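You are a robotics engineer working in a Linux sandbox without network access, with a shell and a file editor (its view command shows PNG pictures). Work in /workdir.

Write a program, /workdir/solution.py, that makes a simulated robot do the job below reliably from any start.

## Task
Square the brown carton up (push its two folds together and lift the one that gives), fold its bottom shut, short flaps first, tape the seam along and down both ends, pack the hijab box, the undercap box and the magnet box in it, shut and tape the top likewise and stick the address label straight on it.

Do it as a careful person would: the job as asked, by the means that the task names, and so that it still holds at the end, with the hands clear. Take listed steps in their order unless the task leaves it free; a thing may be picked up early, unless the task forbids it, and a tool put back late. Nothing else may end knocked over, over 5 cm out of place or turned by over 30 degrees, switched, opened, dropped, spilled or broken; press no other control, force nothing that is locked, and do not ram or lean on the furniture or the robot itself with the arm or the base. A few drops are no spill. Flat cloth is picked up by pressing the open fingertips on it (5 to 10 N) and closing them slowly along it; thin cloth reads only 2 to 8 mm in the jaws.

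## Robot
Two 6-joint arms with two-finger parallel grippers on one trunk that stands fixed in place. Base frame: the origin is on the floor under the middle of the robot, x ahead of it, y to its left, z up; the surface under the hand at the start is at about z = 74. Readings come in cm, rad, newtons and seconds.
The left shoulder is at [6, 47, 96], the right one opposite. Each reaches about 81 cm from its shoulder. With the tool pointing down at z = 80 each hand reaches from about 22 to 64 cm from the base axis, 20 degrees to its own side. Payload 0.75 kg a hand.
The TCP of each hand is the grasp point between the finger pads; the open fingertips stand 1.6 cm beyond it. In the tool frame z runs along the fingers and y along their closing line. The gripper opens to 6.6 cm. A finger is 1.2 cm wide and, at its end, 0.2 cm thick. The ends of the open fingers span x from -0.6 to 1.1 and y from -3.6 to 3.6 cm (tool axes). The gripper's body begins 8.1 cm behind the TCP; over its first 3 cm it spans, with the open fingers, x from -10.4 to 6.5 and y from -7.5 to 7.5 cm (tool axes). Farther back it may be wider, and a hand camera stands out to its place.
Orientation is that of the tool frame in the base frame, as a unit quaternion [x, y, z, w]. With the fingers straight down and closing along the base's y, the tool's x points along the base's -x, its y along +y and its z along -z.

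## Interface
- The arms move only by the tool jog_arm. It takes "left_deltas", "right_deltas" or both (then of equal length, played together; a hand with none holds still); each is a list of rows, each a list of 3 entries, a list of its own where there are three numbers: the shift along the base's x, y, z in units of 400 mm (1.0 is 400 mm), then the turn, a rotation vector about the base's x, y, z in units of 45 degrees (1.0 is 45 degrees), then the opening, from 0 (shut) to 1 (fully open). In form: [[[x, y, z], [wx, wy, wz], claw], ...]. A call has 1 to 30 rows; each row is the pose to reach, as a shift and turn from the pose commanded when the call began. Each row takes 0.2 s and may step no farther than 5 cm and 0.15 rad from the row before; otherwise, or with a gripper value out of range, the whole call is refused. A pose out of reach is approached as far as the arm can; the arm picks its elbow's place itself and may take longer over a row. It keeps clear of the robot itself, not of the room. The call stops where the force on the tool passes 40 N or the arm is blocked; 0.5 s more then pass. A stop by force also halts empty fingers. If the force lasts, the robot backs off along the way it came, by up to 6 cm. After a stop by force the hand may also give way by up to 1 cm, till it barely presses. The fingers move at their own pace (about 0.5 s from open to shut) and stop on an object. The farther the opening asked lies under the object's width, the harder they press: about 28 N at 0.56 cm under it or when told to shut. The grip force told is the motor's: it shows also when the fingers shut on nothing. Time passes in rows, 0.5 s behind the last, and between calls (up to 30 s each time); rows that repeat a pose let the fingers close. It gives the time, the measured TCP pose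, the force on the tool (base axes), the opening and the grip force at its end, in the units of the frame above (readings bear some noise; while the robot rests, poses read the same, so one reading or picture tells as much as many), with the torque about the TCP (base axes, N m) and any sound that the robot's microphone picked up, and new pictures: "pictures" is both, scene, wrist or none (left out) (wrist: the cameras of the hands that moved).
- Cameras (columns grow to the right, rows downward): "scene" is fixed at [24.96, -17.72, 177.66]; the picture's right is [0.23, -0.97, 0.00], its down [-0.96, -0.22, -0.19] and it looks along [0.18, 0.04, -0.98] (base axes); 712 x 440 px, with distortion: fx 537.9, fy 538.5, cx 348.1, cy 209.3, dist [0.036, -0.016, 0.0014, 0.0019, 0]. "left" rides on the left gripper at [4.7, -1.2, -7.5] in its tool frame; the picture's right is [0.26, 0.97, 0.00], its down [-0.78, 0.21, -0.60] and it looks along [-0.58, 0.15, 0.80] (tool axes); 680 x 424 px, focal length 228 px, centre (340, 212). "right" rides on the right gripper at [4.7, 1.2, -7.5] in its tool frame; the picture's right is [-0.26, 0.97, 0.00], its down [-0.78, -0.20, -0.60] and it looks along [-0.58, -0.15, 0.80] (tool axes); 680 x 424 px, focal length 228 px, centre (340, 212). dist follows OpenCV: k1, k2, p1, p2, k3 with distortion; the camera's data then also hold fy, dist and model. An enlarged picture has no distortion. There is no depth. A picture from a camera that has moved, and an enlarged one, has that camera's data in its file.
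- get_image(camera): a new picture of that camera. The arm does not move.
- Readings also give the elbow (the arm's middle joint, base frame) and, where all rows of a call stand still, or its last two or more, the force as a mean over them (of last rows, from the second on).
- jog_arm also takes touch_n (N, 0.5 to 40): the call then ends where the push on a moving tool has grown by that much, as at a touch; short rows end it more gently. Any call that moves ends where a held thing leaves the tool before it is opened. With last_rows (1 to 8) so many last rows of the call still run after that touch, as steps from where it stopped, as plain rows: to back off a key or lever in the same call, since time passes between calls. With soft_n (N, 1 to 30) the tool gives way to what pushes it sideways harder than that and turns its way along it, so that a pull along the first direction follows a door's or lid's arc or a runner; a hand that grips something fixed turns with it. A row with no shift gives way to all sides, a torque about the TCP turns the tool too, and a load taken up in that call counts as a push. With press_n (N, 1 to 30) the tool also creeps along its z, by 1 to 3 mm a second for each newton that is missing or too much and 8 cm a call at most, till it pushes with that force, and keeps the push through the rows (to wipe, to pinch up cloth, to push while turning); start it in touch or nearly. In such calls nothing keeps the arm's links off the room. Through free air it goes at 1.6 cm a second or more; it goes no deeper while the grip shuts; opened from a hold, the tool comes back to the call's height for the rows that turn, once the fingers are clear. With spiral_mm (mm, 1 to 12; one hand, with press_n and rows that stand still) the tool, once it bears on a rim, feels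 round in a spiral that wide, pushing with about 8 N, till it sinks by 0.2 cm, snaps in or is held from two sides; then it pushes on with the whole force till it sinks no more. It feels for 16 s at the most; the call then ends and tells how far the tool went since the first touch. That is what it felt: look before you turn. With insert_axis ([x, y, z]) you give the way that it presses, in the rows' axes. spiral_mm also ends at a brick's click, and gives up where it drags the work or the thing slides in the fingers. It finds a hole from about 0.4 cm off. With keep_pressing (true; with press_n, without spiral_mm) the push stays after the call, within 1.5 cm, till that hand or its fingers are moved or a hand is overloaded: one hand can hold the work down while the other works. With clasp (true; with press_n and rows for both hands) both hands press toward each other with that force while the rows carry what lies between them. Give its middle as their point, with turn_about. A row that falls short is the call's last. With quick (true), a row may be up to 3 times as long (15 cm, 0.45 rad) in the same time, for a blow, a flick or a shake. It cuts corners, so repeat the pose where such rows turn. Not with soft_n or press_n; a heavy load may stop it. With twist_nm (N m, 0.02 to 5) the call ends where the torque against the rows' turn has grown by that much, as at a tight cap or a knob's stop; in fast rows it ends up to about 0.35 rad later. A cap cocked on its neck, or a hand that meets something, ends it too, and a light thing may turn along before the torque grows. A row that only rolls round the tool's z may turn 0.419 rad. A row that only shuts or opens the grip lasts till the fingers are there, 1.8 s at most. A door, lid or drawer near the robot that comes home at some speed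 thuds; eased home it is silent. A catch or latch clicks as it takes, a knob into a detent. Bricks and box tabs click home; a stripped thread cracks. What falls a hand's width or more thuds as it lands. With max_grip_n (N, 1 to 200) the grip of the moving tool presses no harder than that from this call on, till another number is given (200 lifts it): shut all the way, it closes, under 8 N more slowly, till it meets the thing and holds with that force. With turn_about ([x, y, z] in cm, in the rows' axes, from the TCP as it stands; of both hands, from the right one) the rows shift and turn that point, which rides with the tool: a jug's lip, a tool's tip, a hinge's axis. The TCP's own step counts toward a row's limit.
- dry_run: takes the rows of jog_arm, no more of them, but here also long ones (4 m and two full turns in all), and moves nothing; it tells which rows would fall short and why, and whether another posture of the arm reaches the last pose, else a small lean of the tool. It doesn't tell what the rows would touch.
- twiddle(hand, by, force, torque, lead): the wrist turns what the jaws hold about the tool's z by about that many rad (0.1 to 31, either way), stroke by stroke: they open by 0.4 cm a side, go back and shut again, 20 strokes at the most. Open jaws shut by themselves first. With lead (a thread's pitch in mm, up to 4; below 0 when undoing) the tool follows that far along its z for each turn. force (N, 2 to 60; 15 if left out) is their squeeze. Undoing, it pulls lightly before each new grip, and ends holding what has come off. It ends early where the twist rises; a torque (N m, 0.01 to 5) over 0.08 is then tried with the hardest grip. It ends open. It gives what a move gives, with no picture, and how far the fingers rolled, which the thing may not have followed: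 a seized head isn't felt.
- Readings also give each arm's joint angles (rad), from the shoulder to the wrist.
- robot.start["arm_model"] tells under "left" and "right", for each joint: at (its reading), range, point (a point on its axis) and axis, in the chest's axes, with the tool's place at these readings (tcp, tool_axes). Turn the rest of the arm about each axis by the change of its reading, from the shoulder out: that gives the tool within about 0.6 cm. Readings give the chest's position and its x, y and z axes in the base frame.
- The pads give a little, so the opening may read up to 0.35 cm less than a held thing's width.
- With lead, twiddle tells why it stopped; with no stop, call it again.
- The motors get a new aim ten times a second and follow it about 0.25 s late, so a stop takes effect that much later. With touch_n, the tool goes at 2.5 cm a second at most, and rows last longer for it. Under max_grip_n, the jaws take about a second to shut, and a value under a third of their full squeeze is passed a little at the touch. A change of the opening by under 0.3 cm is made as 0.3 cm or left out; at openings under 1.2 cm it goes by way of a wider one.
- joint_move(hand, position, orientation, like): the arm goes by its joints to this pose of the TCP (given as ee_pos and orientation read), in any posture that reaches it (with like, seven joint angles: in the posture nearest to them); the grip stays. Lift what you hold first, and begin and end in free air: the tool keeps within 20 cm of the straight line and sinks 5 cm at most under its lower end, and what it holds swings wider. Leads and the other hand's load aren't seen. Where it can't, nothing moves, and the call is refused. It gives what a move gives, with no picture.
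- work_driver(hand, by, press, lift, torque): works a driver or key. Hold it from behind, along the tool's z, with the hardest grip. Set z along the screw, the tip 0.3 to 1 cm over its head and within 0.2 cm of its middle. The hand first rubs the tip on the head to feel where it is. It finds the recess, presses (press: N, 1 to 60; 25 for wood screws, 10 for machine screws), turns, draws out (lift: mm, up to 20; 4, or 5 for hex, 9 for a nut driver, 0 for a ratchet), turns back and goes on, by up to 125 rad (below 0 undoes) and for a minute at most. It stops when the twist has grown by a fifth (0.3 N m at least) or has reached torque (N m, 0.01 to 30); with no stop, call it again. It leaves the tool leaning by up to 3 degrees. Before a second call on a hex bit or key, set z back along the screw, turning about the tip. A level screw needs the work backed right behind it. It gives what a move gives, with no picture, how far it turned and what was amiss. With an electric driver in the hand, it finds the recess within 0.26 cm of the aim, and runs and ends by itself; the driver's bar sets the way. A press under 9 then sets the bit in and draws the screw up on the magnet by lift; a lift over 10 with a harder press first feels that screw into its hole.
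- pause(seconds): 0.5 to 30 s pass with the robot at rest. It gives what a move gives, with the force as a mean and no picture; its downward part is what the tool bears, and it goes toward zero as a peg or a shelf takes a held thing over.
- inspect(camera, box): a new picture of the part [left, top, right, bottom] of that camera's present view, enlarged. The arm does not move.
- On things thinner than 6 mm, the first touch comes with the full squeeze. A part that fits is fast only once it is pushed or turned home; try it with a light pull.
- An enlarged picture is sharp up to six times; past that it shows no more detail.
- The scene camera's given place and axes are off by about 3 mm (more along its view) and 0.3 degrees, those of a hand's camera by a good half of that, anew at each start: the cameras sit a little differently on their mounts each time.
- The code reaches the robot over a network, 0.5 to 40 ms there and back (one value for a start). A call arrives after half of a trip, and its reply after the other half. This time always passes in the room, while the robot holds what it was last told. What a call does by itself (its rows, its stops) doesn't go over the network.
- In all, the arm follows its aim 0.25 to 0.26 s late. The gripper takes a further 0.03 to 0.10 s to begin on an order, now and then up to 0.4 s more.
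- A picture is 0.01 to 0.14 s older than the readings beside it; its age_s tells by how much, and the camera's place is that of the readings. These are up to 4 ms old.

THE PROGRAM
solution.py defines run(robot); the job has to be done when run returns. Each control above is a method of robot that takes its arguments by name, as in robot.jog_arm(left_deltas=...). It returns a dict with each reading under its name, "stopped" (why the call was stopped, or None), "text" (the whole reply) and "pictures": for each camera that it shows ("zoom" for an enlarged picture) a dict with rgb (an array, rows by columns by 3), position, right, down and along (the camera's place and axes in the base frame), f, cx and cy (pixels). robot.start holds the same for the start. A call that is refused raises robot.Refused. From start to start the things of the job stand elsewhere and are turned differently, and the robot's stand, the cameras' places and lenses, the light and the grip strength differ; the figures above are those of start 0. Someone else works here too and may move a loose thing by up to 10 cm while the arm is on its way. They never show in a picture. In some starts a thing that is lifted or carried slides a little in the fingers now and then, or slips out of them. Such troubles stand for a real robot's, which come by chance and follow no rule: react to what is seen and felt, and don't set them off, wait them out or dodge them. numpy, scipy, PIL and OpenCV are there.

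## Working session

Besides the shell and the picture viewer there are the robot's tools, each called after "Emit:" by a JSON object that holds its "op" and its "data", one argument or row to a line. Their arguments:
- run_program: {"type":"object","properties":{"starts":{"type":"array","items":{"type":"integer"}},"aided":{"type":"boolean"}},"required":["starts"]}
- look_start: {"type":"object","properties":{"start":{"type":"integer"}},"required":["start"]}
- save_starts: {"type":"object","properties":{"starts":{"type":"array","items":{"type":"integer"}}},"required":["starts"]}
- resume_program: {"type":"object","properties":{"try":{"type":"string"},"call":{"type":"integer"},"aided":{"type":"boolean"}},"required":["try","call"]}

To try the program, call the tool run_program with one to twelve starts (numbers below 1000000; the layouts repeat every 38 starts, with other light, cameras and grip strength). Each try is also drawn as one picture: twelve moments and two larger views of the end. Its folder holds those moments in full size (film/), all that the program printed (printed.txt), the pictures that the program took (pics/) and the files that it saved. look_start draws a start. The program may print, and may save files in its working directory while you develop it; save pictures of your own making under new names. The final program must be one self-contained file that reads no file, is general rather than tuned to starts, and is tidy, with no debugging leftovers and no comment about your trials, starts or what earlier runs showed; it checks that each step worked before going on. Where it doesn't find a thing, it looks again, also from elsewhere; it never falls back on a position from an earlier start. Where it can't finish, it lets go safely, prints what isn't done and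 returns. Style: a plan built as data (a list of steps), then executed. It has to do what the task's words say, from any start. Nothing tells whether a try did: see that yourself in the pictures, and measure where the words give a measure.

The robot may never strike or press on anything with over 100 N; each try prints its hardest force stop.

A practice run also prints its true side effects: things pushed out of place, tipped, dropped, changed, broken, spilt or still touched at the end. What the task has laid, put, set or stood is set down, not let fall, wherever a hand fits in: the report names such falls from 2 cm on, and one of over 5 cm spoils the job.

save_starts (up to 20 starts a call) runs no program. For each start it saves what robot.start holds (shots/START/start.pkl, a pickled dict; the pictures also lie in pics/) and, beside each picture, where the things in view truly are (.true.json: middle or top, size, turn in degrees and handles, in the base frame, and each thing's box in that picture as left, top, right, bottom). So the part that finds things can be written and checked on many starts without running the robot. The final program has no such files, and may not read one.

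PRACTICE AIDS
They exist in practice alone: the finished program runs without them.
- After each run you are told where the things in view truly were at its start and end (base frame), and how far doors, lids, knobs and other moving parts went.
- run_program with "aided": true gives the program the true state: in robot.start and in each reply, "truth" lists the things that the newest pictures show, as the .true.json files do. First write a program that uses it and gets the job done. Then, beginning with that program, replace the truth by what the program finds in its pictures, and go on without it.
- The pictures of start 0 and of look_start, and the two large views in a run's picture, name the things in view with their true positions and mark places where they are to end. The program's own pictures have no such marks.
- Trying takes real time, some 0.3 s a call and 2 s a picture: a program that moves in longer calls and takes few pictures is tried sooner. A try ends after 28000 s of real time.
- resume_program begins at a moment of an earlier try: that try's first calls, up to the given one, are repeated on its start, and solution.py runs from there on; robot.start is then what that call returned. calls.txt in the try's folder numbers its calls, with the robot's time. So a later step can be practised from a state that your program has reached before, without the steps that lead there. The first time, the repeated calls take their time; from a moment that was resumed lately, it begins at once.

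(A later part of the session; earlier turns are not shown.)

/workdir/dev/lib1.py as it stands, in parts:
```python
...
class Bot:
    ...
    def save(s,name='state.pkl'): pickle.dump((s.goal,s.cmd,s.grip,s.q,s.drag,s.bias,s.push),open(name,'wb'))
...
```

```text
truly, at the end (base frame, cm): brown carton middle [40.0, -11.2, 89.5], turned -46.0 degrees; hijab box middle [55.4, 36.8, 75.9], turned 16.0 degrees; undercap box middle [31.5, 35.7, 75.7], turned 92.0 degrees; magnet box middle [38.8, 38.4, 75.3], turned -69.0 degrees; address label middle [64.2, 25.5, 81.5], turned -115.0 degrees; brown carton front top flap middle [33.6, -17.3, 89.5], turned to 0.2 degrees (shut 90.0, open 0.0); rung bracket middle [32.5, 45.5, 76.1], turned -94.0 degrees; brown carton left top flap middle [26.4, -9.4, 81.8], turned to 0.8 degrees (shut 90.0, open 0.0); rung bracket middle [38.3, 45.5, 76.1], turned -90.0 degrees; rung bracket middle [44.1, 45.5, 76.1], turned -86.0 degrees; rung middle [46.5, 50.7, 75.9], turned 0.0 degrees; rung bracket middle [49.9, 45.5, 76.1], turned -94.0 degrees; brown carton left wall middle [32.5, -3.4, 81.8], turned to 86.4 degrees (shut 90.0, open 0.0); rung middle [46.5, 55.5, 75.9], turned 0.0 degrees; rung rest middle [46.5, 55.5, 75.0], turned -90.0 degrees; brown carton back top flap middle [34.2, -18.0, 74.2], turned to 0.4 degrees (shut 90.0, open 0.0)
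truly, parts that move: brown carton left bottom flap turns from 90 (shut) to 0 (open) degrees: 0 at the start, 0 to 0 on the way, -0 at the end; brown carton front bottom flap turns from 90 (shut) to 0 (open) degrees: 0 at the start, 0 to 1.4 on the way, 1.4 at the end; brown carton left wall turns from 90 (shut) to 0 (open) degrees: 2 at the start, 2 to 135 on the way, 86.4 at the end; brown carton left top flap turns from 90 (shut) to 0 (open) degrees: 0 at the start, 0 to 0.9 on the way, 0.8 at the end; brown carton front top flap turns from 90 (shut) to 0 (open) degrees: 0 at the start, 0 to 0.2 on the way, 0.2 at the end; brown carton back bottom flap turns from 90 (shut) to 0 (open) degrees: 0 at the start, 0 to 1.1 on the way, 1.1 at the end; brown carton back wall turns from 90 (shut) to 0 (open) degrees: 178 at the start, 45 to 178 on the way, 93.6 at the end; brown carton back top flap turns from 90 (shut) to 0 (open) degrees: 0 at the start, 0 to 0.4 on the way, 0.4 at the end
Trying to tape the bottom: the tape gun is caught on the carton.
Trying to tape the bottom: the carton is no longer where it was.
Trying to tape the bottom: the carton is no longer where it was.
Trying to tape the bottom: the arm stopped (a pose was out of reach).
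UNDONE tape the bottom

start 127: the program ran to its end; ended at 428 s after 166 calls; force stops 0; side effects: none; picture: runs/192_start127/film.png
truly, at the start (base frame, cm): brown carton middle [39.4, -13.2, 74.2], turned -82.0 degrees; hijab box middle [45.4, 9.2, 75.9], turned 178.0 degrees; brown carton inside top [35.0, -13.9, 81.8], turned -82.0 degrees; undercap box middle [38.2, 19.3, 75.7], turned -1.0 degrees; magnet box middle [32.9, 6.3, 75.3], turned 95.0 degrees; address label middle [52.7, 24.1, 81.5], turned -79.0 degrees; brown carton left bottom flap middle [30.5, -11.0, 74.8], turned to 0.0 degrees (shut 90.0, open 0.0); brown carton front bottom flap middle [30.6, -14.5, 74.2], turned to 0.0 degrees (shut 90.0, open 0.0); brown carton left wall middle [38.9, -9.7, 74.8], turned to 2.0 degrees (shut 90.0, open 0.0); brown carton back bottom flap middle [32.8, -29.4, 75.1], turned to 0.0 degrees (shut 90.0, open 0.0); brown carton left top flap middle [47.3, -8.5, 74.8], turned to 0.0 degrees (shut 90.0, open 0.0); brown carton back wall middle [41.6, -28.1, 75.1], turned to 178.0 degrees (shut 90.0, open 0.0); label feeder middle [55.3, 24.5, 77.7], turned -79.0 degrees; rung bracket middle [32.5, 35.5, 76.1], turned -94.0 degrees; rung bracket middle [38.3, 35.5, 76.1], turned -90.0 degrees; brown carton front top flap middle [48.2, -11.9, 74.2], turned to 0.0 degrees (shut 90.0, open 0.0)
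truly, at the end (base frame, cm): brown carton middle [39.4, -13.2, 74.2], turned -82.0 degrees; hijab box middle [39.6, 21.9, 75.9], turned -1.0 degrees; brown carton inside top [35.0, -13.9, 81.8], turned -82.0 degrees; undercap box middle [36.6, 27.7, 75.7], turned 178.0 degrees; magnet box middle [29.1, 20.8, 75.3], turned 89.0 degrees; address label middle [52.7, 24.1, 81.5], turned -79.0 degrees; rung bracket middle [32.5, 35.5, 76.1], turned -94.0 degrees; rung bracket middle [38.3, 35.5, 76.1], turned -90.0 degrees; red tape gun middle [43.8, -47.2, 76.9], turned 5.0 degrees; rung bracket middle [44.1, 35.5, 76.1], turned -86.0 degrees; rung middle [46.5, 40.7, 75.9], turned 0.0 degrees; rung middle [46.5, 45.5, 75.9], turned 0.0 degrees; rung middle [46.5, 50.3, 75.9], turned 0.0 degrees; rung rest middle [46.5, 45.5, 75.0], turned -90.0 degrees; brown carton right bottom flap middle [33.7, -32.8, 74.4], turned to -0.0 degrees (shut 90.0, open 0.0); rung bracket middle [49.9, 35.5, 76.1], turned -94.0 degrees
truly, parts that move: brown carton left bottom flap turns from 90 (shut) to 0 (open) degrees: 0 at the start, 0 to 0 on the way, 0 at the end; brown carton front bottom flap turns from 90 (shut) to 0 (open) degrees: 0 at the start, 0 to 0 on the way, 0 at the end; brown carton left wall turns from 90 (shut) to 0 (open) degrees: 2 at the start, 2 to 2 on the way, 2 at the end; brown carton back bottom flap turns from 90 (shut) to 0 (open) degrees: 0 at the start, 0 to 0 on the way, 0 at the end; brown carton left top flap turns from 90 (shut) to 0 (open) degrees: 0 at the start, 0 to 0 on the way, 0 at the end; brown carton back wall turns from 90 (shut) to 0 (open) degrees: 178 at the start, 178 to 178 on the way, 178 at the end; brown carton front top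 flap turns from 90 (shut) to 0 (open) degrees: 0 at the start, 0 to 0 on the way, 0 at the end; brown carton back top flap turns from 90 (shut) to 0 (open) degrees: 0 at the start, 0 to 0 on the way, 0 at the end
Trying to move the boxes out of the way: there is no room for the boxes beside the carton.
Trying to move the boxes out of the way: there is no room for the boxes beside the carton.
Trying to move the boxes out of the way: there is no room for the boxes beside the carton.
Trying to move the boxes out of the way: there is no room for the boxes beside the carton.
Trying to move the boxes out of the way: there is no room for the boxes beside the carton.
Trying to move the boxes out of the way: there is no room for the boxes beside the carton.
UNDONE move the boxes out of the way

start 129: the program ran to its end; ended at 1375 s after 724 calls; force stops 0; side effects: none; picture: runs/192_start129/film.png
truly, at the start (base frame, cm): hijab box middle [44.4, 4.9, 75.9], turned 1.0 degrees; brown carton inside top [44.5, -10.5, 81.8], turned -90.0 degrees; undercap box middle [62.8, 6.3, 75.7], turned 146.0 degrees; magnet box middle [48.5, 26.1, 75.3], turned -59.0 degrees; address label middle [61.0, 19.0, 81.5], turned -90.0 degrees; brown carton back bottom flap middle [40.1, -25.5, 75.1], turned to 0.0 degrees (shut 90.0, open 0.0); brown carton front bottom flap middle [40.1, -10.5, 74.2], turned to 0.0 degrees (shut 90.0, open 0.0); brown carton left bottom flap middle [40.5, -7.0, 74.8], turned to 0.0 degrees (shut 90.0, open 0.0); brown carton back wall middle [49.0, -25.5, 75.1], turned to 178.0 degrees (shut 90.0, open 0.0); rung bracket middle [37.5, 35.5, 76.1], turned -94.0 degrees; brown carton left wall middle [49.0, -7.0, 74.8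], turned to 2.0 degrees (shut 90.0, open 0.0); rung bracket middle [43.3, 35.5, 76.1], turned -90.0 degrees; rung bracket middle [49.1, 35.5, 76.1], turned -86.0 degrees; brown carton back top flap middle [57.9, -25.5, 75.1], turned to 0.0 degrees (shut 90.0, open 0.0); brown carton front top flap middle [57.9, -10.5, 74.2], turned to 0.0 degrees (shut 90.0, open 0.0); brown carton left top flap middle [57.5, -7.0, 74.8], turned to 0.0 degrees (shut 90.0, open 0.0)
truly, at the end (base frame, cm): brown carton middle [42.3, -10.1, 79.2], turned -47.0 degrees; address label middle [38.5, -13.8, 84.5], turned -136.0 degrees; rung bracket middle [37.5, 35.5, 76.1], turned -94.0 degrees; rung bracket middle [43.3, 35.5, 76.1], turned -90.0 degrees; rung bracket middle [49.1, 35.5, 76.1], turned -86.0 degrees; rung middle [51.5, 40.7, 75.9], turned 0.0 degrees; red tape gun middle [53.3, -52.0, 76.9], turned 18.0 degrees; rung middle [51.5, 45.5, 75.9], turned 0.0 degrees; brown carton right top flap middle [41.9, -21.1, 83.8], turned to 91.1 degrees (shut 90.0, open 0.0); brown carton back top flap middle [34.3, -18.5, 84.3], turned to 90.2 degrees (shut 90.0, open 0.0); rung rest middle [51.5, 45.5, 75.0], turned -90.0 degrees; rung bracket middle [54.9, 35.5, 76.1], turned -94.0 degrees; rung middle [51.5, 50.3, 75.9], turned 0.0 degrees; brown carton back wall middle [31.5, -21.1, 79.2], turned to 92.2 degrees (shut 90.0, open 0.0); brown carton right wall middle [44.6, -23.7, 79.2], turned to 87.8 degrees (shut 90.0, open 0.0); rung bracket middle [60.7, 35.5, 76.1], turned -90.0 degrees
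truly, parts that move: brown carton back bottom flap turns from 90 (shut) to 0 (open) degrees: 0 at the start, -1.5 to 90.3 on the way, 90 at the end; brown carton front bottom flap turns from 90 (shut) to 0 (open) degrees: 0 at the start, -1.5 to 90.4 on the way, 90 at the end; brown carton left bottom flap turns from 90 (shut) to 0 (open) degrees: 0 at the start, 0 to 152.5 on the way, 89.7 at the end; brown carton back wall turns from 90 (shut) to 0 (open) degrees: 178 at the start, 45 to 178 on the way, 92.2 at the end; brown carton left wall turns from 90 (shut) to 0 (open) degrees: 2 at the start, 2 to 135 on the way, 87.8 at the end; brown carton back top flap turns from 90 (shut) to 0 (open) degrees: 0 at the start, -71.1 to 90.4 on the way, 90.2 at the end; brown carton front top flap turns from 90 (shut) to 0 (open) degrees: 0 at the start, -73.7 to 90.3 on the way, 90.1 at the end; brown carton left top flap turns from 90 (shut) to 0 (open) degrees: 0 at the start, 0 to 150.1 on the way, 90.5 at the end
Trying to fold the long top flaps: the long flaps do not fold down.
ALL DONE

start 131: the program ran to its end; ended at 304 s after 182 calls; force stops 4, the hardest at 52 N; side effects: none; picture: runs/192_start131/film.png
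truly, at the start (base frame, cm): brown carton middle [38.5, -8.0, 74.2], turned -91.0 degrees; hijab box middle [35.2, 7.8, 75.9], turned 177.0 degrees; brown carton inside top [34.0, -7.9, 81.8], turned -91.0 degrees; undercap box middle [33.3, 17.3, 75.7], turned 1.0 degrees; magnet box middle [55.8, 26.2, 75.3], turned 68.0 degrees; address label middle [53.6, 12.3, 81.5], turned -80.0 degrees; brown carton back wall middle [38.3, -23.0, 75.1], turned to 178.0 degrees (shut 90.0, open 0.0); brown carton back bottom flap middle [29.5, -22.9, 75.1], turned to 0.0 degrees (shut 90.0, open 0.0); brown carton back top flap middle [47.2, -23.1, 75.1], turned to 0.0 degrees (shut 90.0, open 0.0); brown carton left wall middle [38.5, -4.5, 74.8], turned to 2.0 degrees (shut 90.0, open 0.0); brown carton front bottom flap middle [29.6, -7.9, 74.2], turned to 0.0 degrees (shut 90.0, open 0.0); brown carton front top flap middle [47.4, -8.1, 74.2], turned to 0.0 degrees (shut 90.0, open 0.0); brown carton left bottom flap middle [30.0, -4.4, 74.8], turned to 0.0 degrees (shut 90.0, open 0.0); brown carton left top flap middle [47.0, -4.6, 74.8], turned to 0.0 degrees (shut 90.0, open 0.0); rung bracket middle [32.5, 35.5, 76.1], turned -94.0 degrees; rung bracket middle [38.3, 35.5, 76.1], turned -90.0 degrees
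truly, at the end (base frame, cm): brown carton middle [37.9, 0.2, 86.6], turned -86.0 degrees; hijab box middle [44.8, 27.8, 75.9], turned 14.0 degrees; brown carton inside top [45.6, 0.8, 91.1], turned -86.0 degrees; undercap box middle [31.8, 27.8, 75.7], turned -91.0 degrees; magnet box middle [55.8, 26.2, 75.3], turned 68.0 degrees; address label middle [53.6, 12.3, 81.5], turned -80.0 degrees; rung bracket middle [32.5, 35.5, 76.1], turned -94.0 degrees; rung bracket middle [38.3, 35.5, 76.1], turned -90.0 degrees; rung bracket middle [44.1, 35.5, 76.1], turned -86.0 degrees; brown carton left bottom flap middle [42.8, 6.0, 95.1], turned to 0.6 degrees (shut 90.0, open 0.0); red tape gun middle [47.3, -48.2, 76.9], turned 24.0 degrees; rung middle [46.5, 40.7, 75.9], turned 0.0 degrees; rung middle [46.5, 45.5, 75.9], turned 0.0 degrees; rung bracket middle [49.9, 35.5, 76.1], turned -94.0 degrees; rung rest middle [46.5, 45.5, 75.0], turned -90.0 degrees; rung middle [46.5, 50.3, 75.9], turned 0.0 degrees
truly, parts that move: brown carton back wall turns from 90 (shut) to 0 (open) degrees: 178 at the start, 94.2 to 178 on the way, 138.9 at the end; brown carton back bottom flap turns from 90 (shut) to 0 (open) degrees: 0 at the start, -1.4 to 0.7 on the way, -1.3 at the end; brown carton back top flap turns from 90 (shut) to 0 (open) degrees: 0 at the start, -0.6 to 0.3 on the way, 0.3 at the end; brown carton left wall turns from 90 (shut) to 0 (open) degrees: 2 at the start, 2 to 85.8 on the way, 41.1 at the end; brown carton front bottom flap turns from 90 (shut) to 0 (open) degrees: 0 at the start, -1.5 to 0.1 on the way, -0.5 at the end; brown carton front top flap turns from 90 (shut) to 0 (open) degrees: 0 at the start, 0 to 11.8 on the way, 4.9 at the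 end; brown carton left bottom flap turns from 90 (shut) to 0 (open) degrees: 0 at the start, 0 to 0.6 on the way, 0.6 at the end; brown carton left top flap turns from 90 (shut) to 0 (open) degrees: 0 at the start, 0 to 0 on the way, -0 at the end
Trying to square the carton up: the arm stopped (stopped in row 7 (right hand): the force on the tool passed its limit at 42 N (the readings are from after the stop); the commanded pose is now the measured one).
Trying to square the carton up: the arm stopped (stopped in row 10 (right hand): the force on the tool passed its limit at 48 N (the readings are from after the stop); the commanded pose is now the measured one).
Trying to square the carton up: the arm stopped (stopped in row 9 (right hand): the force on the tool passed its limit at 52 N (the readings are from after the stop); the commanded pose is now the measured one).
Trying to square the carton up: the arm stopped (stopped in row 10 (right hand): the force on the tool passed its limit at 40 N (the readings are from after the stop); the commanded pose is now the measured one).
UNDONE square the carton up

start 132: the program ran to its end; ended at 1296 s after 685 calls; force stops 0; side effects: none; picture: runs/192_start132/film.png
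truly, at the start (base frame, cm): brown carton middle [45.3, -11.3, 74.2], turned -105.0 degrees; hijab box middle [42.1, 5.9, 75.9], turned -5.0 degrees; brown carton inside top [41.0, -10.2, 81.8], turned -105.0 degrees; undercap box middle [40.2, 18.4, 75.7], turned -147.0 degrees; magnet box middle [40.0, 29.8, 75.3], turned -60.0 degrees; address label middle [60.8, 11.4, 81.5], turned -65.0 degrees; brown carton left bottom flap middle [38.0, -5.8, 74.8], turned to 0.0 degrees (shut 90.0, open 0.0); brown carton front bottom flap middle [36.7, -9.1, 74.2], turned to 0.0 degrees (shut 90.0, open 0.0); brown carton left wall middle [46.2, -7.9, 74.8], turned to 2.0 degrees (shut 90.0, open 0.0); brown carton back bottom flap middle [32.9, -23.6, 75.1], turned to 0.0 degrees (shut 90.0, open 0.0); brown carton back wall middle [41.5, -25.8, 75.1], turned to 178.0 degrees (shut 90.0, open 0.0); brown carton left top flap middle [54.4, -10.1, 74.8], turned to 0.0 degrees (shut 90.0, open 0.0); brown carton front top flap middle [53.9, -13.5, 74.2], turned to 0.0 degrees (shut 90.0, open 0.0); rung bracket middle [37.5, 40.5, 76.1], turned -94.0 degrees; rung bracket middle [43.3, 40.5, 76.1], turned -90.0 degrees; brown carton back top flap middle [50.1, -28.1, 75.1], turned to 0.0 degrees (shut 90.0, open 0.0)
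truly, at the end (base frame, cm): brown carton middle [42.9, -10.3, 79.2], turned -48.0 degrees; address label middle [39.9, -14.8, 84.5], turned -139.0 degrees; brown carton back top flap middle [34.7, -18.5, 84.3], turned to 90.1 degrees (shut 90.0, open 0.0); brown carton back wall middle [31.9, -21.1, 79.2], turned to 92.4 degrees (shut 90.0, open 0.0); brown carton left top flap middle [32.6, -10.1, 83.8], turned to 91.3 degrees (shut 90.0, open 0.0); brown carton right top flap middle [42.2, -21.2, 83.7], turned to 93.1 degrees (shut 90.0, open 0.0); rung bracket middle [37.5, 40.5, 76.1], turned -94.0 degrees; brown carton front top flap middle [40.1, -12.9, 84.3], turned to 90.1 degrees (shut 90.0, open 0.0); rung bracket middle [43.3, 40.5, 76.1], turned -90.0 degrees; brown carton left wall middle [29.9, -7.4, 79.2], turned to 87.6 degrees (shut 90.0, open 0.0); brown carton right wall middle [44.9, -24.0, 79.2], turned to 87.6 degrees (shut 90.0, open 0.0); rung bracket middle [49.1, 40.5, 76.1], turned -86.0 degrees; rung middle [51.5, 45.7, 75.9], turned 0.0 degrees; rung bracket middle [54.9, 40.5, 76.1], turned -94.0 degrees; rung middle [51.5, 50.5, 75.9], turned 0.0 degrees; rung rest middle [51.5, 50.5, 75.0], turned -90.0 degrees
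truly, parts that move: brown carton left bottom flap turns from 90 (shut) to 0 (open) degrees: 0 at the start, 0 to 152.5 on the way, 89.7 at the end; brown carton front bottom flap turns from 90 (shut) to 0 (open) degrees: 0 at the start, -1.5 to 90.4 on the way, 90 at the end; brown carton left wall turns from 90 (shut) to 0 (open) degrees: 2 at the start, 2 to 135 on the way, 87.6 at the end; brown carton back bottom flap turns from 90 (shut) to 0 (open) degrees: 0 at the start, -1.5 to 90.4 on the way, 90 at the end; brown carton back wall turns from 90 (shut) to 0 (open) degrees: 178 at the start, 45 to 178 on the way, 92.4 at the end; brown carton left top flap turns from 90 (shut) to 0 (open) degrees: 0 at the start, 0 to 151.4 on the way, 91.3 at the end; brown carton front top flap turns from 90 (shut) to 0 (open) degrees: 0 at the start, -70.5 to 90.4 on the way, 90.1 at the end; brown carton back top flap turns from 90 (shut) to 0 (open) degrees: 0 at the start, -74.2 to 90.4 on the way, 90.1 at the end
ALL DONE

start 145: the program ran to its end; ended at 675 s after 289 calls; force stops 0; side effects: none; picture: runs/192_start145/film.png
truly, at the start (base frame, cm): hijab box middle [54.5, 0.5, 75.9], turned -172.0 degrees; brown carton inside top [49.4, -15.9, 81.8], turned -95.0 degrees; undercap box middle [38.0, 15.4, 75.7], turned 5.0 degrees; magnet box middle [42.2, 3.3, 75.3], turned 175.0 degrees; address label middle [57.4, 16.4, 81.5], turned -119.0 degrees; rung bracket middle [37.5, 30.5, 76.1], turned -94.0 degrees; brown carton back bottom flap middle [43.6, -30.4, 75.1], turned to 0.0 degrees (shut 90.0, open 0.0); brown carton front bottom flap middle [44.9, -15.5, 74.2], turned to 0.0 degrees (shut 90.0, open 0.0); rung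 bracket middle [43.3, 30.5, 76.1], turned -90.0 degrees; brown carton left bottom flap middle [45.6, -12.0, 74.8], turned to 0.0 degrees (shut 90.0, open 0.0); label feeder middle [59.7, 15.2, 77.7], turned -119.0 degrees; rung bracket middle [49.1, 30.5, 76.1], turned -86.0 degrees; brown carton back wall middle [52.5, -31.2, 75.1], turned to 178.0 degrees (shut 90.0, open 0.0); brown carton left wall middle [54.1, -12.8, 74.8], turned to 2.0 degrees (shut 90.0, open 0.0); rung bracket middle [54.9, 30.5, 76.1], turned -94.0 degrees; rung middle [51.5, 35.7, 75.9], turned 0.0 degrees
truly, at the end (base frame, cm): brown carton middle [53.5, -7.3, 87.7], turned -46.0 degrees; hijab box middle [38.1, 22.8, 75.9], turned 180.0 degrees; undercap box middle [42.1, 16.3, 75.7], turned 3.0 degrees; magnet box middle [49.9, 23.7, 75.3], turned -73.0 degrees; address label middle [57.4, 16.4, 81.5], turned -119.0 degrees; rung bracket middle [37.5, 30.5, 76.1], turned -94.0 degrees; rung bracket middle [43.3, 30.5, 76.1], turned -90.0 degrees; brown carton front top flap middle [47.1, -13.4, 87.7], turned to 0.2 degrees (shut 90.0, open 0.0); rung bracket middle [49.1, 30.5, 76.1], turned -86.0 degrees; rung middle [51.5, 35.7, 75.9], turned 0.0 degrees; brown carton left top flap middle [42.2, -7.7, 80.8], turned to -0.0 degrees (shut 90.0, open 0.0); rung middle [51.5, 40.5, 75.9], turned 0.0 degrees; rung middle [51.5, 45.3, 75.9], turned 0.0 degrees; rung rest middle [51.5, 40.5, 75.0], turned -90.0 degrees; rung bracket middle [54.9, 30.5, 76.1], turned -94.0 degrees; rung bracket middle [60.7, 30.5, 76.1], turned -90.0 degrees
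truly, parts that move: brown carton back bottom flap turns from 90 (shut) to 0 (open) degrees: 0 at the start, 0 to 1 on the way, 1 at the end; brown carton front bottom flap turns from 90 (shut) to 0 (open) degrees: 0 at the start, 0 to 1.2 on the way, 1.2 at the end; brown carton left bottom flap turns from 90 (shut) to 0 (open) degrees: 0 at the start, 0 to 0.8 on the way, 0.7 at the end; brown carton back wall turns from 90 (shut) to 0 (open) degrees: 178 at the start, 45 to 178 on the way, 118.8 at the end; brown carton left wall turns from 90 (shut) to 0 (open) degrees: 2 at the start, 2 to 135 on the way, 61.2 at the end; brown carton left top flap turns from 90 (shut) to 0 (open) degrees: 0 at the start, 0 to 0 on the way, -0 at the end; brown carton front top flap turns from 90 (shut) to 0 (open) degrees: 0 at the start, 0 to 0.2 on the way, 0.2 at the end; brown carton back top flap turns from 90 (shut) to 0 (open) degrees: 0 at the start, 0 to 2.8 on the way, 0.9 at the end
Trying to fold the short bottom flaps: the hands do not get hold of the carton.
Trying to fold the short bottom flaps: the hands do not get hold of the carton.
Trying to fold the short bottom flaps: the hands do not get hold of the carton.
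Trying to fold the short bottom flaps: the hands do not get hold of the carton.
UNDONE fold the short bottom flaps
```

```bash
cd /workdir; for s in 125 145; do echo "=== $s"; sed -n '/>> 2 /,/>> 6 /p' runs/192_start$s/log.txt | grep -v "== saved" | cut -c1-220 | head -42; done
```

```text
=== 125
>> 2 square the carton up call 114 t=201 18:05:21
   fit_flat_carton [42.3, -6.8, -58.1] TRUE [41.6, -6.8, -58.0] 18.7s
   fit_flat_carton [42.3, -6.9, -58.4] TRUE [41.6, -6.8, -58.0] 1.5s
   fit_flat_carton [40.7, -6.5, -89.5] TRUE [40.2, -6.4, -89.0] 14.2s
   fit_flat_carton [40.7, -6.5, -89.4] TRUE [40.2, -6.4, -89.0] 1.6s
   fit_lying_carton ([41.9, -4.3, -87.4], 50) TRUE [41.3, -4.3, -87.0] {'lw': 49, 'rw': 49, 'bw': 131, 'lbf': 0, 'rbf': 0, 'ltf': 0, 'rtf': 0, 'bbf': 0, 'btf': 0, 'fbf': 0} (74.2, 0) 10.5s
   fit_lying_carton ([41.8, -7.7, -85.1], 93) TRUE [41.2, -7.6, -86.0] {'rbf': 0, 'rw': 93, 'bbf': 0, 'rtf': 0} (74.2, 0) 18.7s
>> 3 stand the carton bottom up call 155 t=302 18:07:22
   fit_lying_carton ([41.8, -7.6, -84.9], 93) TRUE [41.2, -7.6, -86.0] {'rbf': 0, 'rw': 93, 'bbf': 0, 'rtf': 0} (74.2, 0) 18.2s
   confirm [-0.2, -0.1, 0.0] 0 0.57 0.57
   squeeze 5 missing 0.5 F [0.4, 3.5, -1.0] [1.1, -4.9, -1.0] lag [0.1, 0.1] give 0.16 0.24
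   fit_standing_carton ([41.8, -2.2, -54.0], (90, 0, 90, 0, 0)) TRUE [39.3, -2.9, -54.0] {'lbf': 0, 'lw': 88, 'ltf': 0} (89.5, 180) 100.3s
>> 4 fold the short bottom flaps call 172 t=347 18:09:57
   fit_standing_carton ([41.8, -2.2, -54.0], (90, 0, 90, 0, 0)) TRUE [39.3, -2.9, -54.0] {'lbf': 0, 'lw': 88, 'rtf': 0, 'ftf': 0} (89.5, 180) 82.5s
   confirm [-0.2, 0.1, 0.0] 0 0.63 0.63
   squeeze 5 missing -0.5 F [-0.1, -0.4, -1.3] [3.2, -4.6, -0.6] lag [-0.0, 0.2] give 0.06 0.52
   fit_standing_carton ([37.4, -6.2, -52.4], (90, 0, 90, 0, 0)) TRUE [35.0, -7.2, -52.0] {'rtf': 2, 'lbf': 0, 'ftf': 0, 'lw': 89} (89.5, 180) 57.5s
   confirm [-0.1, 0.1, 0.0] 1 0.51 0.51
   fit_standing_carton ([37.8, -6.5, -52.1], (90, 85, 90, 85, 0)) TRUE [35.8, -7.9, -52.0] {'rtf': 1, 'lbf': 0, 'ftf': 0, 'lw': 92} (89.5, 180) 9.6s
>> 5 fold the long bottom flaps call 200 t=454 18:13:38
   fit_standing_carton ([37.7, -6.5, -52.5], (90, 85, 90, 85, 0)) TRUE [35.8, -7.9, -52.0] {'rtf': 1, 'lbf': 0, 'ftf': 0, 'lw': 92} (89.5, 180) 13.7s
>> 6 tape the bottom call 201 t=454 18:13:54
=== 145
>> 2 square the carton up call 156 t=243 18:06:29
   fit_flat_carton [53.7, -16.5, -95.1] TRUE None 23.7s
   fit_flat_carton [53.7, -16.5, -95.2] TRUE None 1.3s
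   fit_flat_carton [44.5, -13.9, -94.2] TRUE None 25.4s
   fit_flat_carton [44.5, -13.9, -94.6] TRUE None 1.5s
   fit_flat_carton [41.0, -15.4, -91.0] TRUE None 25.5s
   fit_flat_carton [40.7, -15.4, -91.7] TRUE None 1.7s
   fit_lying_carton ([42.5, -13.1, -92.1], 54) TRUE None {'lw': 51, 'rw': 51, 'bw': 129, 'lbf': 0, 'rbf': 0, 'ltf': 0, 'bbf': 0, 'rtf': 0, 'btf': 0, 'fbf': 0, 'ftf': 0} None 14.9s
   fit_lying_carton ([41.9, -17.7, -91.6], 99) TRUE None {'rbf': 0, 'rw': 93, 'bbf': 0, 'bw': 87, 'rtf': 0, 'btf': 0} None 18.9s
>> 3 stand the carton bottom up call 206 t=365 18:09:33
   fit_lying_carton ([42.0, -17.7, -91.5], 99) TRUE None {'rbf': 0, 'rw': 93, 'bbf': 0, 'bw': 87, 'rtf': 0, 'btf': 0} None 23.1s
   confirm [-1.3, 0.4, 0.0] 1 0.65 0.65
   squeeze 5 missing -0.6 F [0.7, 5.3, -0.4] [0.1, -6.0, -0.2] lag [0.3, 0.1] give 0.23 0.19
   fit_standing_carton None TRUE [40.9, -6.3, -49.0] {'ftf': 0, 'rtf': 0, 'lbf': 1} (89.5, 180) 96.2s
   fit_standing_carton None TRUE [40.9, -6.3, -49.0] {'ftf': 0, 'rtf': 0, 'lbf': 1} (89.5, 180) 75.4s
   fit_standing_carton None TRUE [40.9, -6.3, -49.0] {'ftf': 0, 'rtf': 0, 'lbf': 1, 'lw': 86} (89.5, 180) 79.5s
   fit_standing_carton ([38.7, 15.9, -90.3], (0, -60, 6, -6, 0)) TRUE [40.9, -6.3, -49.0] {'ftf': 0, 'rtf': 0, 'lbf': 1, 'lw': 86} (89.5, 180) 69.3s
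>> 4 fold the short bottom flaps call 224 t=409 18:16:03
   fit_standing_carton ([38.7, 25.6, -88.6], (0, -60, 6, 12, 8)) TRUE [52.3, 3.7, -49.0] {'ftf': 0, 'rtf': 0, 'lbf': 1, 'lw': 86} (89.5, 180) 31.6s
   confirm [0.0, 0.2, 0.0] 1 0.44 0.44
   squeeze 5 missing 5.4 F [0.5, 0.2, -1.2] [0.4, 0.8, -1.7] lag [-1.0, 1.7] give 0.19 0.22
   squeeze 10.9 missing 5.7 F [0.7, -0.4, -2.1] [0.6, 0.9, -2.5] lag [-2.1, 0.5] give 0.19 0.22
   squeeze 11.0 missing 5.4 F [0.9, -0.4, -2.0] [0.3, 0.4, -2.3] lag [-2.1, 0.4] give 0.19 0.22
   squeeze 11.0 missing 5.5 F [0.8, -0.4, -1.8] [0.4, 0.5, -2.4] lag [-2.1, 0.4] give 0.19 0.22
XX call 237 Trouble('the hands do not get hold of the carton') move_carton:1710 < shift_carton:1798 < fold_short_flaps:1822
   fit_standing_carton None TRUE [58.9, -2.1, -46.0] {'ftf': 0, 'ltf': 0, 'rtf': 0} (87.7, 180) 53.0s
   fit_standing_carton None TRUE [58.9, -2.1, -46.0] {'ftf': 0, 'ltf': 0, 'rtf': 0} (87.7, 180) 57.2s
   fit_standing_carton ([38.6, 25.5, -89.9], (0, -12, 12, 6, 0)) TRUE [58.9, -2.1, -46.0] {'ftf': 0, 'ltf': 0, 'rtf': 0} (87.7, 180) 59.5s
   confirm [-0.4, 0.3, 0.0] 3 0.41 0.4
   squeeze 5 missing 6.3 F [1.0, -0.4, -2.1] [0.9, 2.2, -1.7] lag [-0.8, -1.0] give 0.19 0.2
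   squeeze 11.0 missing 6.0 F [0.7, 0.1, -1.9] [0.7, 2.0, -2.2] lag [-1.9, -2.2] give 0.19 0.2
   squeeze 11.0 missing 6.0 F [0.8, 0.1, -2.0] [0.7, 2.0, -1.8] lag [-1.9, -2.2] give 0.19 0.2
   squeeze 11.0 missing 6.0 F [0.6, 0.1, -1.8] [0.7, 2.0, -1.9] lag [-1.9, -2.2] give 0.19 0.2
XX call 254 Trouble('the hands do not get hold of the carton') move_carton:1710 < shift_carton:1798 < fold_short_flaps:1822
   fit_standing_carton ([38.8, 25.3, -89.9], (0, -6, 12, 6, 0)) TRUE [58.9, -2.1, -46.0] {'ftf': 0, 'ltf': 0, 'rtf': 0} (87.7, 180) 52.2s
   confirm [-0.1, 0.1, 0.0] 3 0.41 0.41
   squeeze 5 missing 6.5 F [0.6, -0.2, -1.9] [1.1, 2.6, -2.4] lag [-0.6, -0.9] give 0.19 0.2
   squeeze 11.0 missing 5.6 F [0.8, 0.1, -1.6] [0.6, 1.3, -2.4] lag [-1.7, -2.1] give 0.19 0.2
   squeeze 11.0 missing 5.7 F [0.9, -0.1, -1.6] [0.6, 1.4, -2.4] lag [-1.7, -2.1] give 0.19 0.2
   squeeze 11.0 missing 5.8 F [0.9, -0.1, -1.6] [0.6, 1.4, -2.5] lag [-1.7, -2.2] give 0.19 0.2
XX call 270 Trouble('the hands do not get hold of the carton') move_carton:1710 < shift_carton:1798 < fold_short_flaps:1822
   fit_standing_carton ([38.8, 25.3, -89.9], (0, -6, 12, 6, 0)) TRUE [58.9, -2.1, -46.0] {'ftf': 0, 'ltf': 0, 'rtf': 0} (87.7, 180) 46.3s
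```

```bash
cd /workdir; for s in 131 127; do echo "=== $s"; sed -n '/>> 1 /,$p' runs/192_start$s/log.txt | grep -v "== saved" | sed 's/(the readings are from after the stop); the commanded pose is now the measured one//' | cut -c1-260 | head -40; done
```

```text
=== 131
>> 1 move the boxes out of the way call 63 t=97 18:00:28
   find_boxes h [35.1, 8.0, 177.4] T ([35.2, 7.8, 75.9], 177.0) u [33.2, 17.6, 1.6] T ([33.3, 17.3, 75.7], 1.0) m [55.6, 26.5, 67.7] T ([55.8, 26.2, 75.3], 68.0) 26.3s
   choose_parking [37.0, -4.0, -49.0] [42.0, -7.0, -73.0] h [0.0, 0.0] [44.5, 28.0, 15.0] u [0.0, 0.0] [31.5, 28.0, 270.0] 92.6s
   look_closely hijab box [35.0, 7.8, 178.7] exp [35.1, 8.0, 177.4] TRUE ([35.2, 7.8, 75.9], 177.0, 0) 2.2s
   hold_now hijab box [0.5, 0.0, 0.4] 7.0 0.54
   look_closely undercap box [33.3, 17.3, 2.6] exp [33.2, 17.6, 1.6] TRUE ([33.3, 17.3, 75.7], 1.0, 0) 1.6s
   hold_now undercap box [0.2, 0.0, -0.1] -2.4 0.55
   find_boxes h [44.7, 28.1, -166.4] T ([44.8, 27.8, 75.9], 14.0) u [31.6, 28.1, 88.7] T ([31.8, 27.8, 75.7], -91.0) m [55.6, 26.4, 68.5] T ([55.8, 26.2, 75.3], 68.0) 30.7s
>> 2 square the carton up call 114 t=184 18:03:57
   fit_flat_carton [38.2, -7.3, -90.3] TRUE [38.5, -8.0, -91.0] 21.1s
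   fit_flat_carton [38.4, -7.3, -90.2] TRUE [38.5, -8.0, -91.0] 2.3s
   fit_flat_carton [37.4, -12.3, -91.7] TRUE [37.3, -13.0, -91.0] 20.1s
   fit_flat_carton [37.6, -12.8, -92.8] TRUE [37.3, -13.0, -91.0] 1.7s
   fit_flat_carton [35.4, -13.3, -89.3] TRUE [35.5, -14.1, -89.0] 17.5s
   fit_flat_carton [35.2, -13.8, -88.7] TRUE [35.5, -14.1, -89.0] 2.0s
   fit_lying_carton ([36.6, -10.9, -87.0], 50) TRUE [36.6, -11.5, -87.0] {'lw': 50, 'bw': 130, 'lbf': 0, 'rbf': 0, 'ltf': 0, 'bbf': 0, 'rtf': 0, 'btf': 0, 'fbf': 0, 'ftf': 0} (74.4, 1) 6.3s
   !! call 154 stopped in row 7 (right hand): the force on the tool passed its limit at 42 N  
XX call 154 Trouble('the arm stopped (stopped in row 7 (right hand): the force on the tool passed its limit at 42 N )') move:436 < go:441 < raise_fold:1638 < square_up:1672
   fit_flat_carton [29.5, 2.5, -90.4] TRUE [41.0, -15.0, -112.0] 15.9s
   !! call 163 stopped in row 10 (right hand): the force on the tool passed its limit at 48 N  
XX call 163 Trouble('the arm stopped (stopped in row 10 (right hand): the force on the tool passed its limit at 48 N )') move:436 < _sweep:515 < travel:534 < slide_flat_carton:1580 < square_up:1671
   fit_flat_carton [29.8, -16.8, -88.3] TRUE [27.3, -6.8, -108.0] 20.6s
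   !! call 170 stopped in row 9 (right hand): the force on the tool passed its limit at 52 N  
XX call 170 Trouble('the arm stopped (stopped in row 9 (right hand): the force on the tool passed its limit at 52 N )') move:436 < _sweep:515 < travel:534 < slide_flat_carton:1580 < square_up:1671
   fit_flat_carton [29.8, -6.7, -89.8] TRUE [27.1, -6.9, -100.0] 21.0s
   !! call 177 stopped in row 10 (right hand): the force on the tool passed its limit at 40 N  
XX call 177 Trouble('the arm stopped (stopped in row 10 (right hand): the force on the tool passed its limit at 40 N )') move:436 < _sweep:515 < travel:534 < slide_flat_carton:1580 < square_up:1671
END ['square the carton up'] 303.8 18:07:19
=== 127
>> 1 move the boxes out of the way call 64 t=95 18:00:59
   find_boxes h [45.6, 9.2, 178.4] T ([45.4, 9.2, 75.9], 178.0) u [38.4, 19.4, 178.5] T ([38.2, 19.3, 75.7], -1.0) m [33.1, 6.3, 95.8] T ([32.9, 6.3, 75.3], 95.0) 33.7s
   choose_parking [37.0, -4.0, -49.0] [41.0, -10.0, -73.0] u [0.0, 0.0] [34.5, 28.0, 0.0] m [15.0, -1.0] [29.5, 21.0, 90.0] h [0.0, -4.6] [39.5, 22.0, -180.0] 248.1s
   look_closely undercap box [38.7, 19.4, 180.3] exp [38.4, 19.4, 178.5] TRUE ([38.2, 19.3, 75.7], -1.0, 0) 1.6s
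   hold_now undercap box [1.7, 0.0, -0.0] -0.1 0.65
   look_closely magnet box [33.2, 6.4, 97.9] exp [33.1, 6.3, 95.8] TRUE ([32.9, 6.3, 75.3], 95.0, 0) 2.3s
   hold_now magnet box [-0.0, 0.0, 0.1] -0.2 0.96
   look_closely hijab box [45.5, 9.7, 0.2] exp [45.6, 9.2, -1.6] TRUE ([45.4, 9.2, 75.9], 178.0, 0) 3.1s
   hold_now hijab box [-0.3, 0.0, -0.0] -2.3 0.89
   find_boxes h [39.8, 21.9, 179.2] T ([39.6, 21.9, 75.9], -1.0) u [36.8, 27.7, -2.1] T ([36.6, 27.7, 75.7], 178.0) m [29.2, 20.8, 89.1] T ([29.1, 20.8, 75.3], 89.0) 28.0s
XX call 135 Trouble('there is no room for the boxes beside the carton') choose_parking:2691 < g:3081 < make_room:2713
   find_boxes h [39.8, 22.0, 179.1] T ([39.6, 21.9, 75.9], -1.0) u [36.8, 27.7, -182.2] T ([36.6, 27.7, 75.7], 178.0) m [29.3, 20.8, 89.1] T ([29.1, 20.8, 75.3], 89.0) 21.4s
XX call 141 Trouble('there is no room for the boxes beside the carton') choose_parking:2691 < g:3081 < make_room:2713
   find_boxes h [39.7, 22.0, 178.9] T ([39.6, 21.9, 75.9], -1.0) u [36.9, 27.7, -182.3] T ([36.6, 27.7, 75.7], 178.0) m [29.2, 20.8, 89.1] T ([29.1, 20.8, 75.3], 89.0) 21.8s
XX call 147 Trouble('there is no room for the boxes beside the carton') choose_parking:2691 < g:3081 < make_room:2713
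   find_boxes h [39.8, 21.9, 179.2] T ([39.6, 21.9, 75.9], -1.0) u [36.9, 27.7, -182.3] T ([36.6, 27.7, 75.7], 178.0) m [29.2, 20.8, 89.1] T ([29.1, 20.8, 75.3], 89.0) 16.2s
XX call 153 Trouble('there is no room for the boxes beside the carton') choose_parking:2691 < g:3081 < make_room:2713
   find_boxes h [39.7, 22.0, 179.1] T ([39.6, 21.9, 75.9], -1.0) u [36.9, 27.7, -2.0] T ([36.6, 27.7, 75.7], 178.0) m [29.3, 20.8, 89.1] T ([29.1, 20.8, 75.3], 89.0) 15.8s
XX call 159 Trouble('there is no room for the boxes beside the carton') choose_parking:2691 < g:3081 < make_room:2713
   find_boxes h [39.7, 21.9, 178.8] T ([39.6, 21.9, 75.9], -1.0) u [36.8, 27.7, -182.2] T ([36.6, 27.7, 75.7], 178.0) m [29.3, 20.8, 89.1] T ([29.1, 20.8, 75.3], 89.0) 15.3s
XX call 165 Trouble('there is no room for the boxes beside the carton') choose_parking:2691 < g:3081 < make_room:2713
END ['move the boxes out of the way'] 428.2 18:34:47
```

```bash
cd /workdir; for s in 125 145; do ls runs/192_start$s/pics | grep png | awk -F_ '$1>=165 && $1<=255' | tr '\n' ' '; echo; done; sed -n '155,173p' runs/192_start125/calls.txt | tr '\n' ';'; echo; sed -n '206,225p' runs/192_start145/calls.txt | tr '\n' ';'; grep -c "!!" runs/192_start125/log.txt; ls runs/192_start125/film
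```

```text
165_zoom.png 177_zoom.png 178_zoom.png 183_scene.png 196_zoom.png 199_zoom.png 204_scene.png 216_zoom.png 218_scene.png 228_zoom.png 229_zoom.png 230_zoom.png 231_scene.png 235_scene.png 246_zoom.png 249_scene.png 254_right.png 
167_left.png 175_scene.png 176_zoom.png 177_scene.png 178_zoom.png 179_scene.png 180_zoom.png 182_scene.png 185_scene.png 190_scene.png 193_scene.png 198_scene.png 202_scene.png 221_zoom.png 232_zoom.png 233_zoom.png 238_scene.png 251_zoom.png 252_scene.png 253_zoom.png 
155 302.0 s inspect;156 306.1 s inspect;157 313.4 s jog_arm;158 314.8 s joint_move;159 319.3 s jog_arm;160 319.3 s get_image;161 322.9 s jog_arm;162 323.6 s jog_arm;163 324.5 s jog_arm;164 325.5 s jog_arm;165 331.2 s jog_arm;166 334.6 s jog_arm;167 336.7 s jog_arm;168 338.5 s jog_arm;169 341.5 s jog_arm;170 342.9 s joint_move;171 347.4 s jog_arm;172 347.4 s inspect;173 367.1 s jog_arm;
206 364.9 s inspect;207 368.6 s inspect;208 375.5 s jog_arm;209 376.9 s joint_move;210 381.3 s jog_arm;211 381.3 s get_image;212 384.0 s jog_arm;213 384.8 s jog_arm;214 385.7 s jog_arm;215 386.6 s jog_arm;216 392.4 s jog_arm;217 396.3 s jog_arm;218 398.2 s jog_arm;219 400.0 s jog_arm;220 403.1 s jog_arm;221 404.4 s joint_move;222 408.8 s jog_arm;223 408.8 s inspect;224 438.8 s get_image;225 468.8 s inspect;6
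00_0s.png
01_33s.png
02_89s.png
03_106s.png
04_175s.png
05_207s.png
06_319s.png
07_427s.png
08_517s.png
09_546s.png
10_649s.png
11_730s.png
```

```bash
cd /workdir; python - <<'E'
from PIL import Image, ImageDraw
fs=[('125','178_zoom'),('125','183_scene'),('125','196_zoom'),('145','233_zoom'),('145','238_scene'),('145','251_zoom')]
m=Image.new('RGB',(3*534,2*330))
for i,(s,f) in enumerate(fs):
    a=Image.open(f'/workdir/runs/192_start{s}/pics/{f}.png').convert('RGB').resize((534,330),Image.LANCZOS); ImageDraw.Draw(a).text((3,3),s+' '+f,fill='yellow'); m.paste(a,(534*(i%3),330*(i//3)))
m.save('/workdir/v/a.png')
E
grep -h -A4 ">> 3 " runs/19[02]_*/log.txt | grep "squeeze\|fit_lying" | cut -c1-110 | paste - - | sed 's/TRUE.*squeeze/ sq/' | cut -c21-170 | head -24
```

```text
([40.9, -17.8, -89.2], 90)  sq 5 missing 0.8 F [0.7, 3.4, -1.6] [0.6, -5.0, -0.7] lag [-0.1, 0.1] give 0.19 0.19
([40.5, -18.4, -86.9], 93)  sq 5 missing -0.4 F [0.4, 4.2, -0.1] [0.9, -6.2, -0.9] lag [0.1, 0.4] give 0.17 0.2
([45.7, -6.7, -84.7], 90)  sq 5 missing 0.1 F [-0.0, 4.4, -0.5] [1.8, -5.0, -1.2] lag [0.2, 0.2] give 0.2 0.29
([40.9, -13.0, -94.9], 93)  sq 5 missing 0.9 F [1.1, 4.0, -0.7] [0.3, -4.1, -1.0] lag [0.1, 0.0] give 0.26 0.15
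([37.2, -7.3, -86.3], 93)  sq 5 missing -0.3 F [0.1, 5.0, -0.2] [0.6, -5.5, -0.7] lag [0.2, 0.1] give 0.14 0.17
([36.4, -16.9, -87.5], 93)  sq 5 missing 1.5 F [0.4, 3.2, -0.8] [0.8, -3.7, -1.2] lag [0.0, -0.0] give 0.14 0.15
ng 0.7 F [0.9, 3.6, -1.2] [0.9, -4.9, -1.3] lag [-0.0, -0.1] give 0.14 0.15	   fit_lying_carton ([41.3, -17.4, -87.5], 93) TRUE None {'rbf': 0, 'rw': 
 0.3 F [0.2, 4.2, -0.4] [0.7, -5.0, -1.1] lag [-0.1, 0.2] give 0.18 0.2	   fit_lying_carton ([37.0, -16.4, -86.4], 93) TRUE [36.3, -16.4, -86.0] {'rbf
 0.8 F [0.6, 3.1, -1.3] [0.7, -5.0, -0.4] lag [0.0, -0.0] give 0.14 0.16	   fit_lying_carton ([41.7, -17.9, -88.7], 93) TRUE [41.8, -17.9, -89.0] {'rb
 -1.2 F [0.1, 5.5, -0.3] [0.2, -6.9, -0.3] lag [0.3, 0.2] give 0.2 0.2	   squeeze 3.6 missing -0.1 F [0.0, 4.6, -0.5] [0.2, -5.5, -0.1] lag [0.3, 0.2]
([41.3, -16.9, -89.3], 93)  sq 5 missing 0.0 F [0.5, 4.3, -0.6] [0.5, -5.7, -0.4] lag [-0.1, 0.1] give 0.2 0.19
([39.3, -19.9, -86.6], 102)  sq 5 missing -0.2 F [0.1, 4.3, -0.7] [1.0, -5.7, -1.1] lag [0.2, 0.2] give 0.15 0.19
([41.3, -17.5, -88.4], 90)  sq 5 missing -0.8 F [0.2, 5.7, 0.0] [0.8, -5.7, -1.1] lag [0.3, 0.3] give 0.19 0.2
([40.5, -14.2, -85.9], 93)  sq 5 missing 0.2 F [-0.1, 4.7, -0.5] [0.8, -4.9, -0.8] lag [-0.0, 0.2] give 0.16 0.21
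([41.1, -9.0, -90.2], 93)  sq 5 missing -0.7 F [0.5, 5.4, -0.7] [0.3, -6.0, -0.2] lag [0.1, 0.2] give 0.2 0.19
([41.1, -16.5, -90.5], 90)  sq 5 missing -0.1 F [0.4, 4.7, -0.1] [0.4, -5.6, -0.4] lag [-0.0, 0.3] give 0.21 0.18
([40.7, -15.4, -88.4], 93)  sq 5 missing -0.9 F [0.3, 4.7, -0.4] [0.9, -6.9, -0.6] lag [-0.0, 0.3] give 0.18 0.19
([39.5, -13.3, -84.8], 93)  sq 5 missing 0.1 F [0.4, 3.3, -1.2] [1.0, -5.7, -0.8] lag [0.1, 0.2] give 0.14 0.2
([41.8, -7.6, -84.9], 93)  sq 5 missing 0.5 F [0.4, 3.5, -1.0] [1.1, -4.9, -1.0] lag [0.1, 0.1] give 0.16 0.24
([42.2, -12.1, -90.0], 90)  sq 5 missing 1.0 F [1.0, 3.1, -1.3] [0.4, -5.0, -0.3] lag [0.2, -0.0] give 0.22 0.2
ng -0.3 F [0.7, 4.8, -0.7] [0.7, -5.9, -0.3] lag [0.2, -0.0] give 0.22 0.2	   fit_lying_carton ([41.8, -11.9, -85.2], 93) TRUE [41.9, -11.9, -85.0] {'
 1.2 F [0.7, 2.8, -0.9] [1.2, -4.2, -1.5] lag [0.0, 0.2] give 0.16 0.23	   squeeze 6.4 missing -0.2 F [0.4, 4.3, -1.0] [1.3, -5.6, -1.5] lag [0.0, 0.2
([42.0, -17.7, -91.5], 99)  sq 5 missing -0.6 F [0.7, 5.3, -0.4] [0.1, -6.0, -0.2] lag [0.3, 0.1] give 0.23 0.19
```

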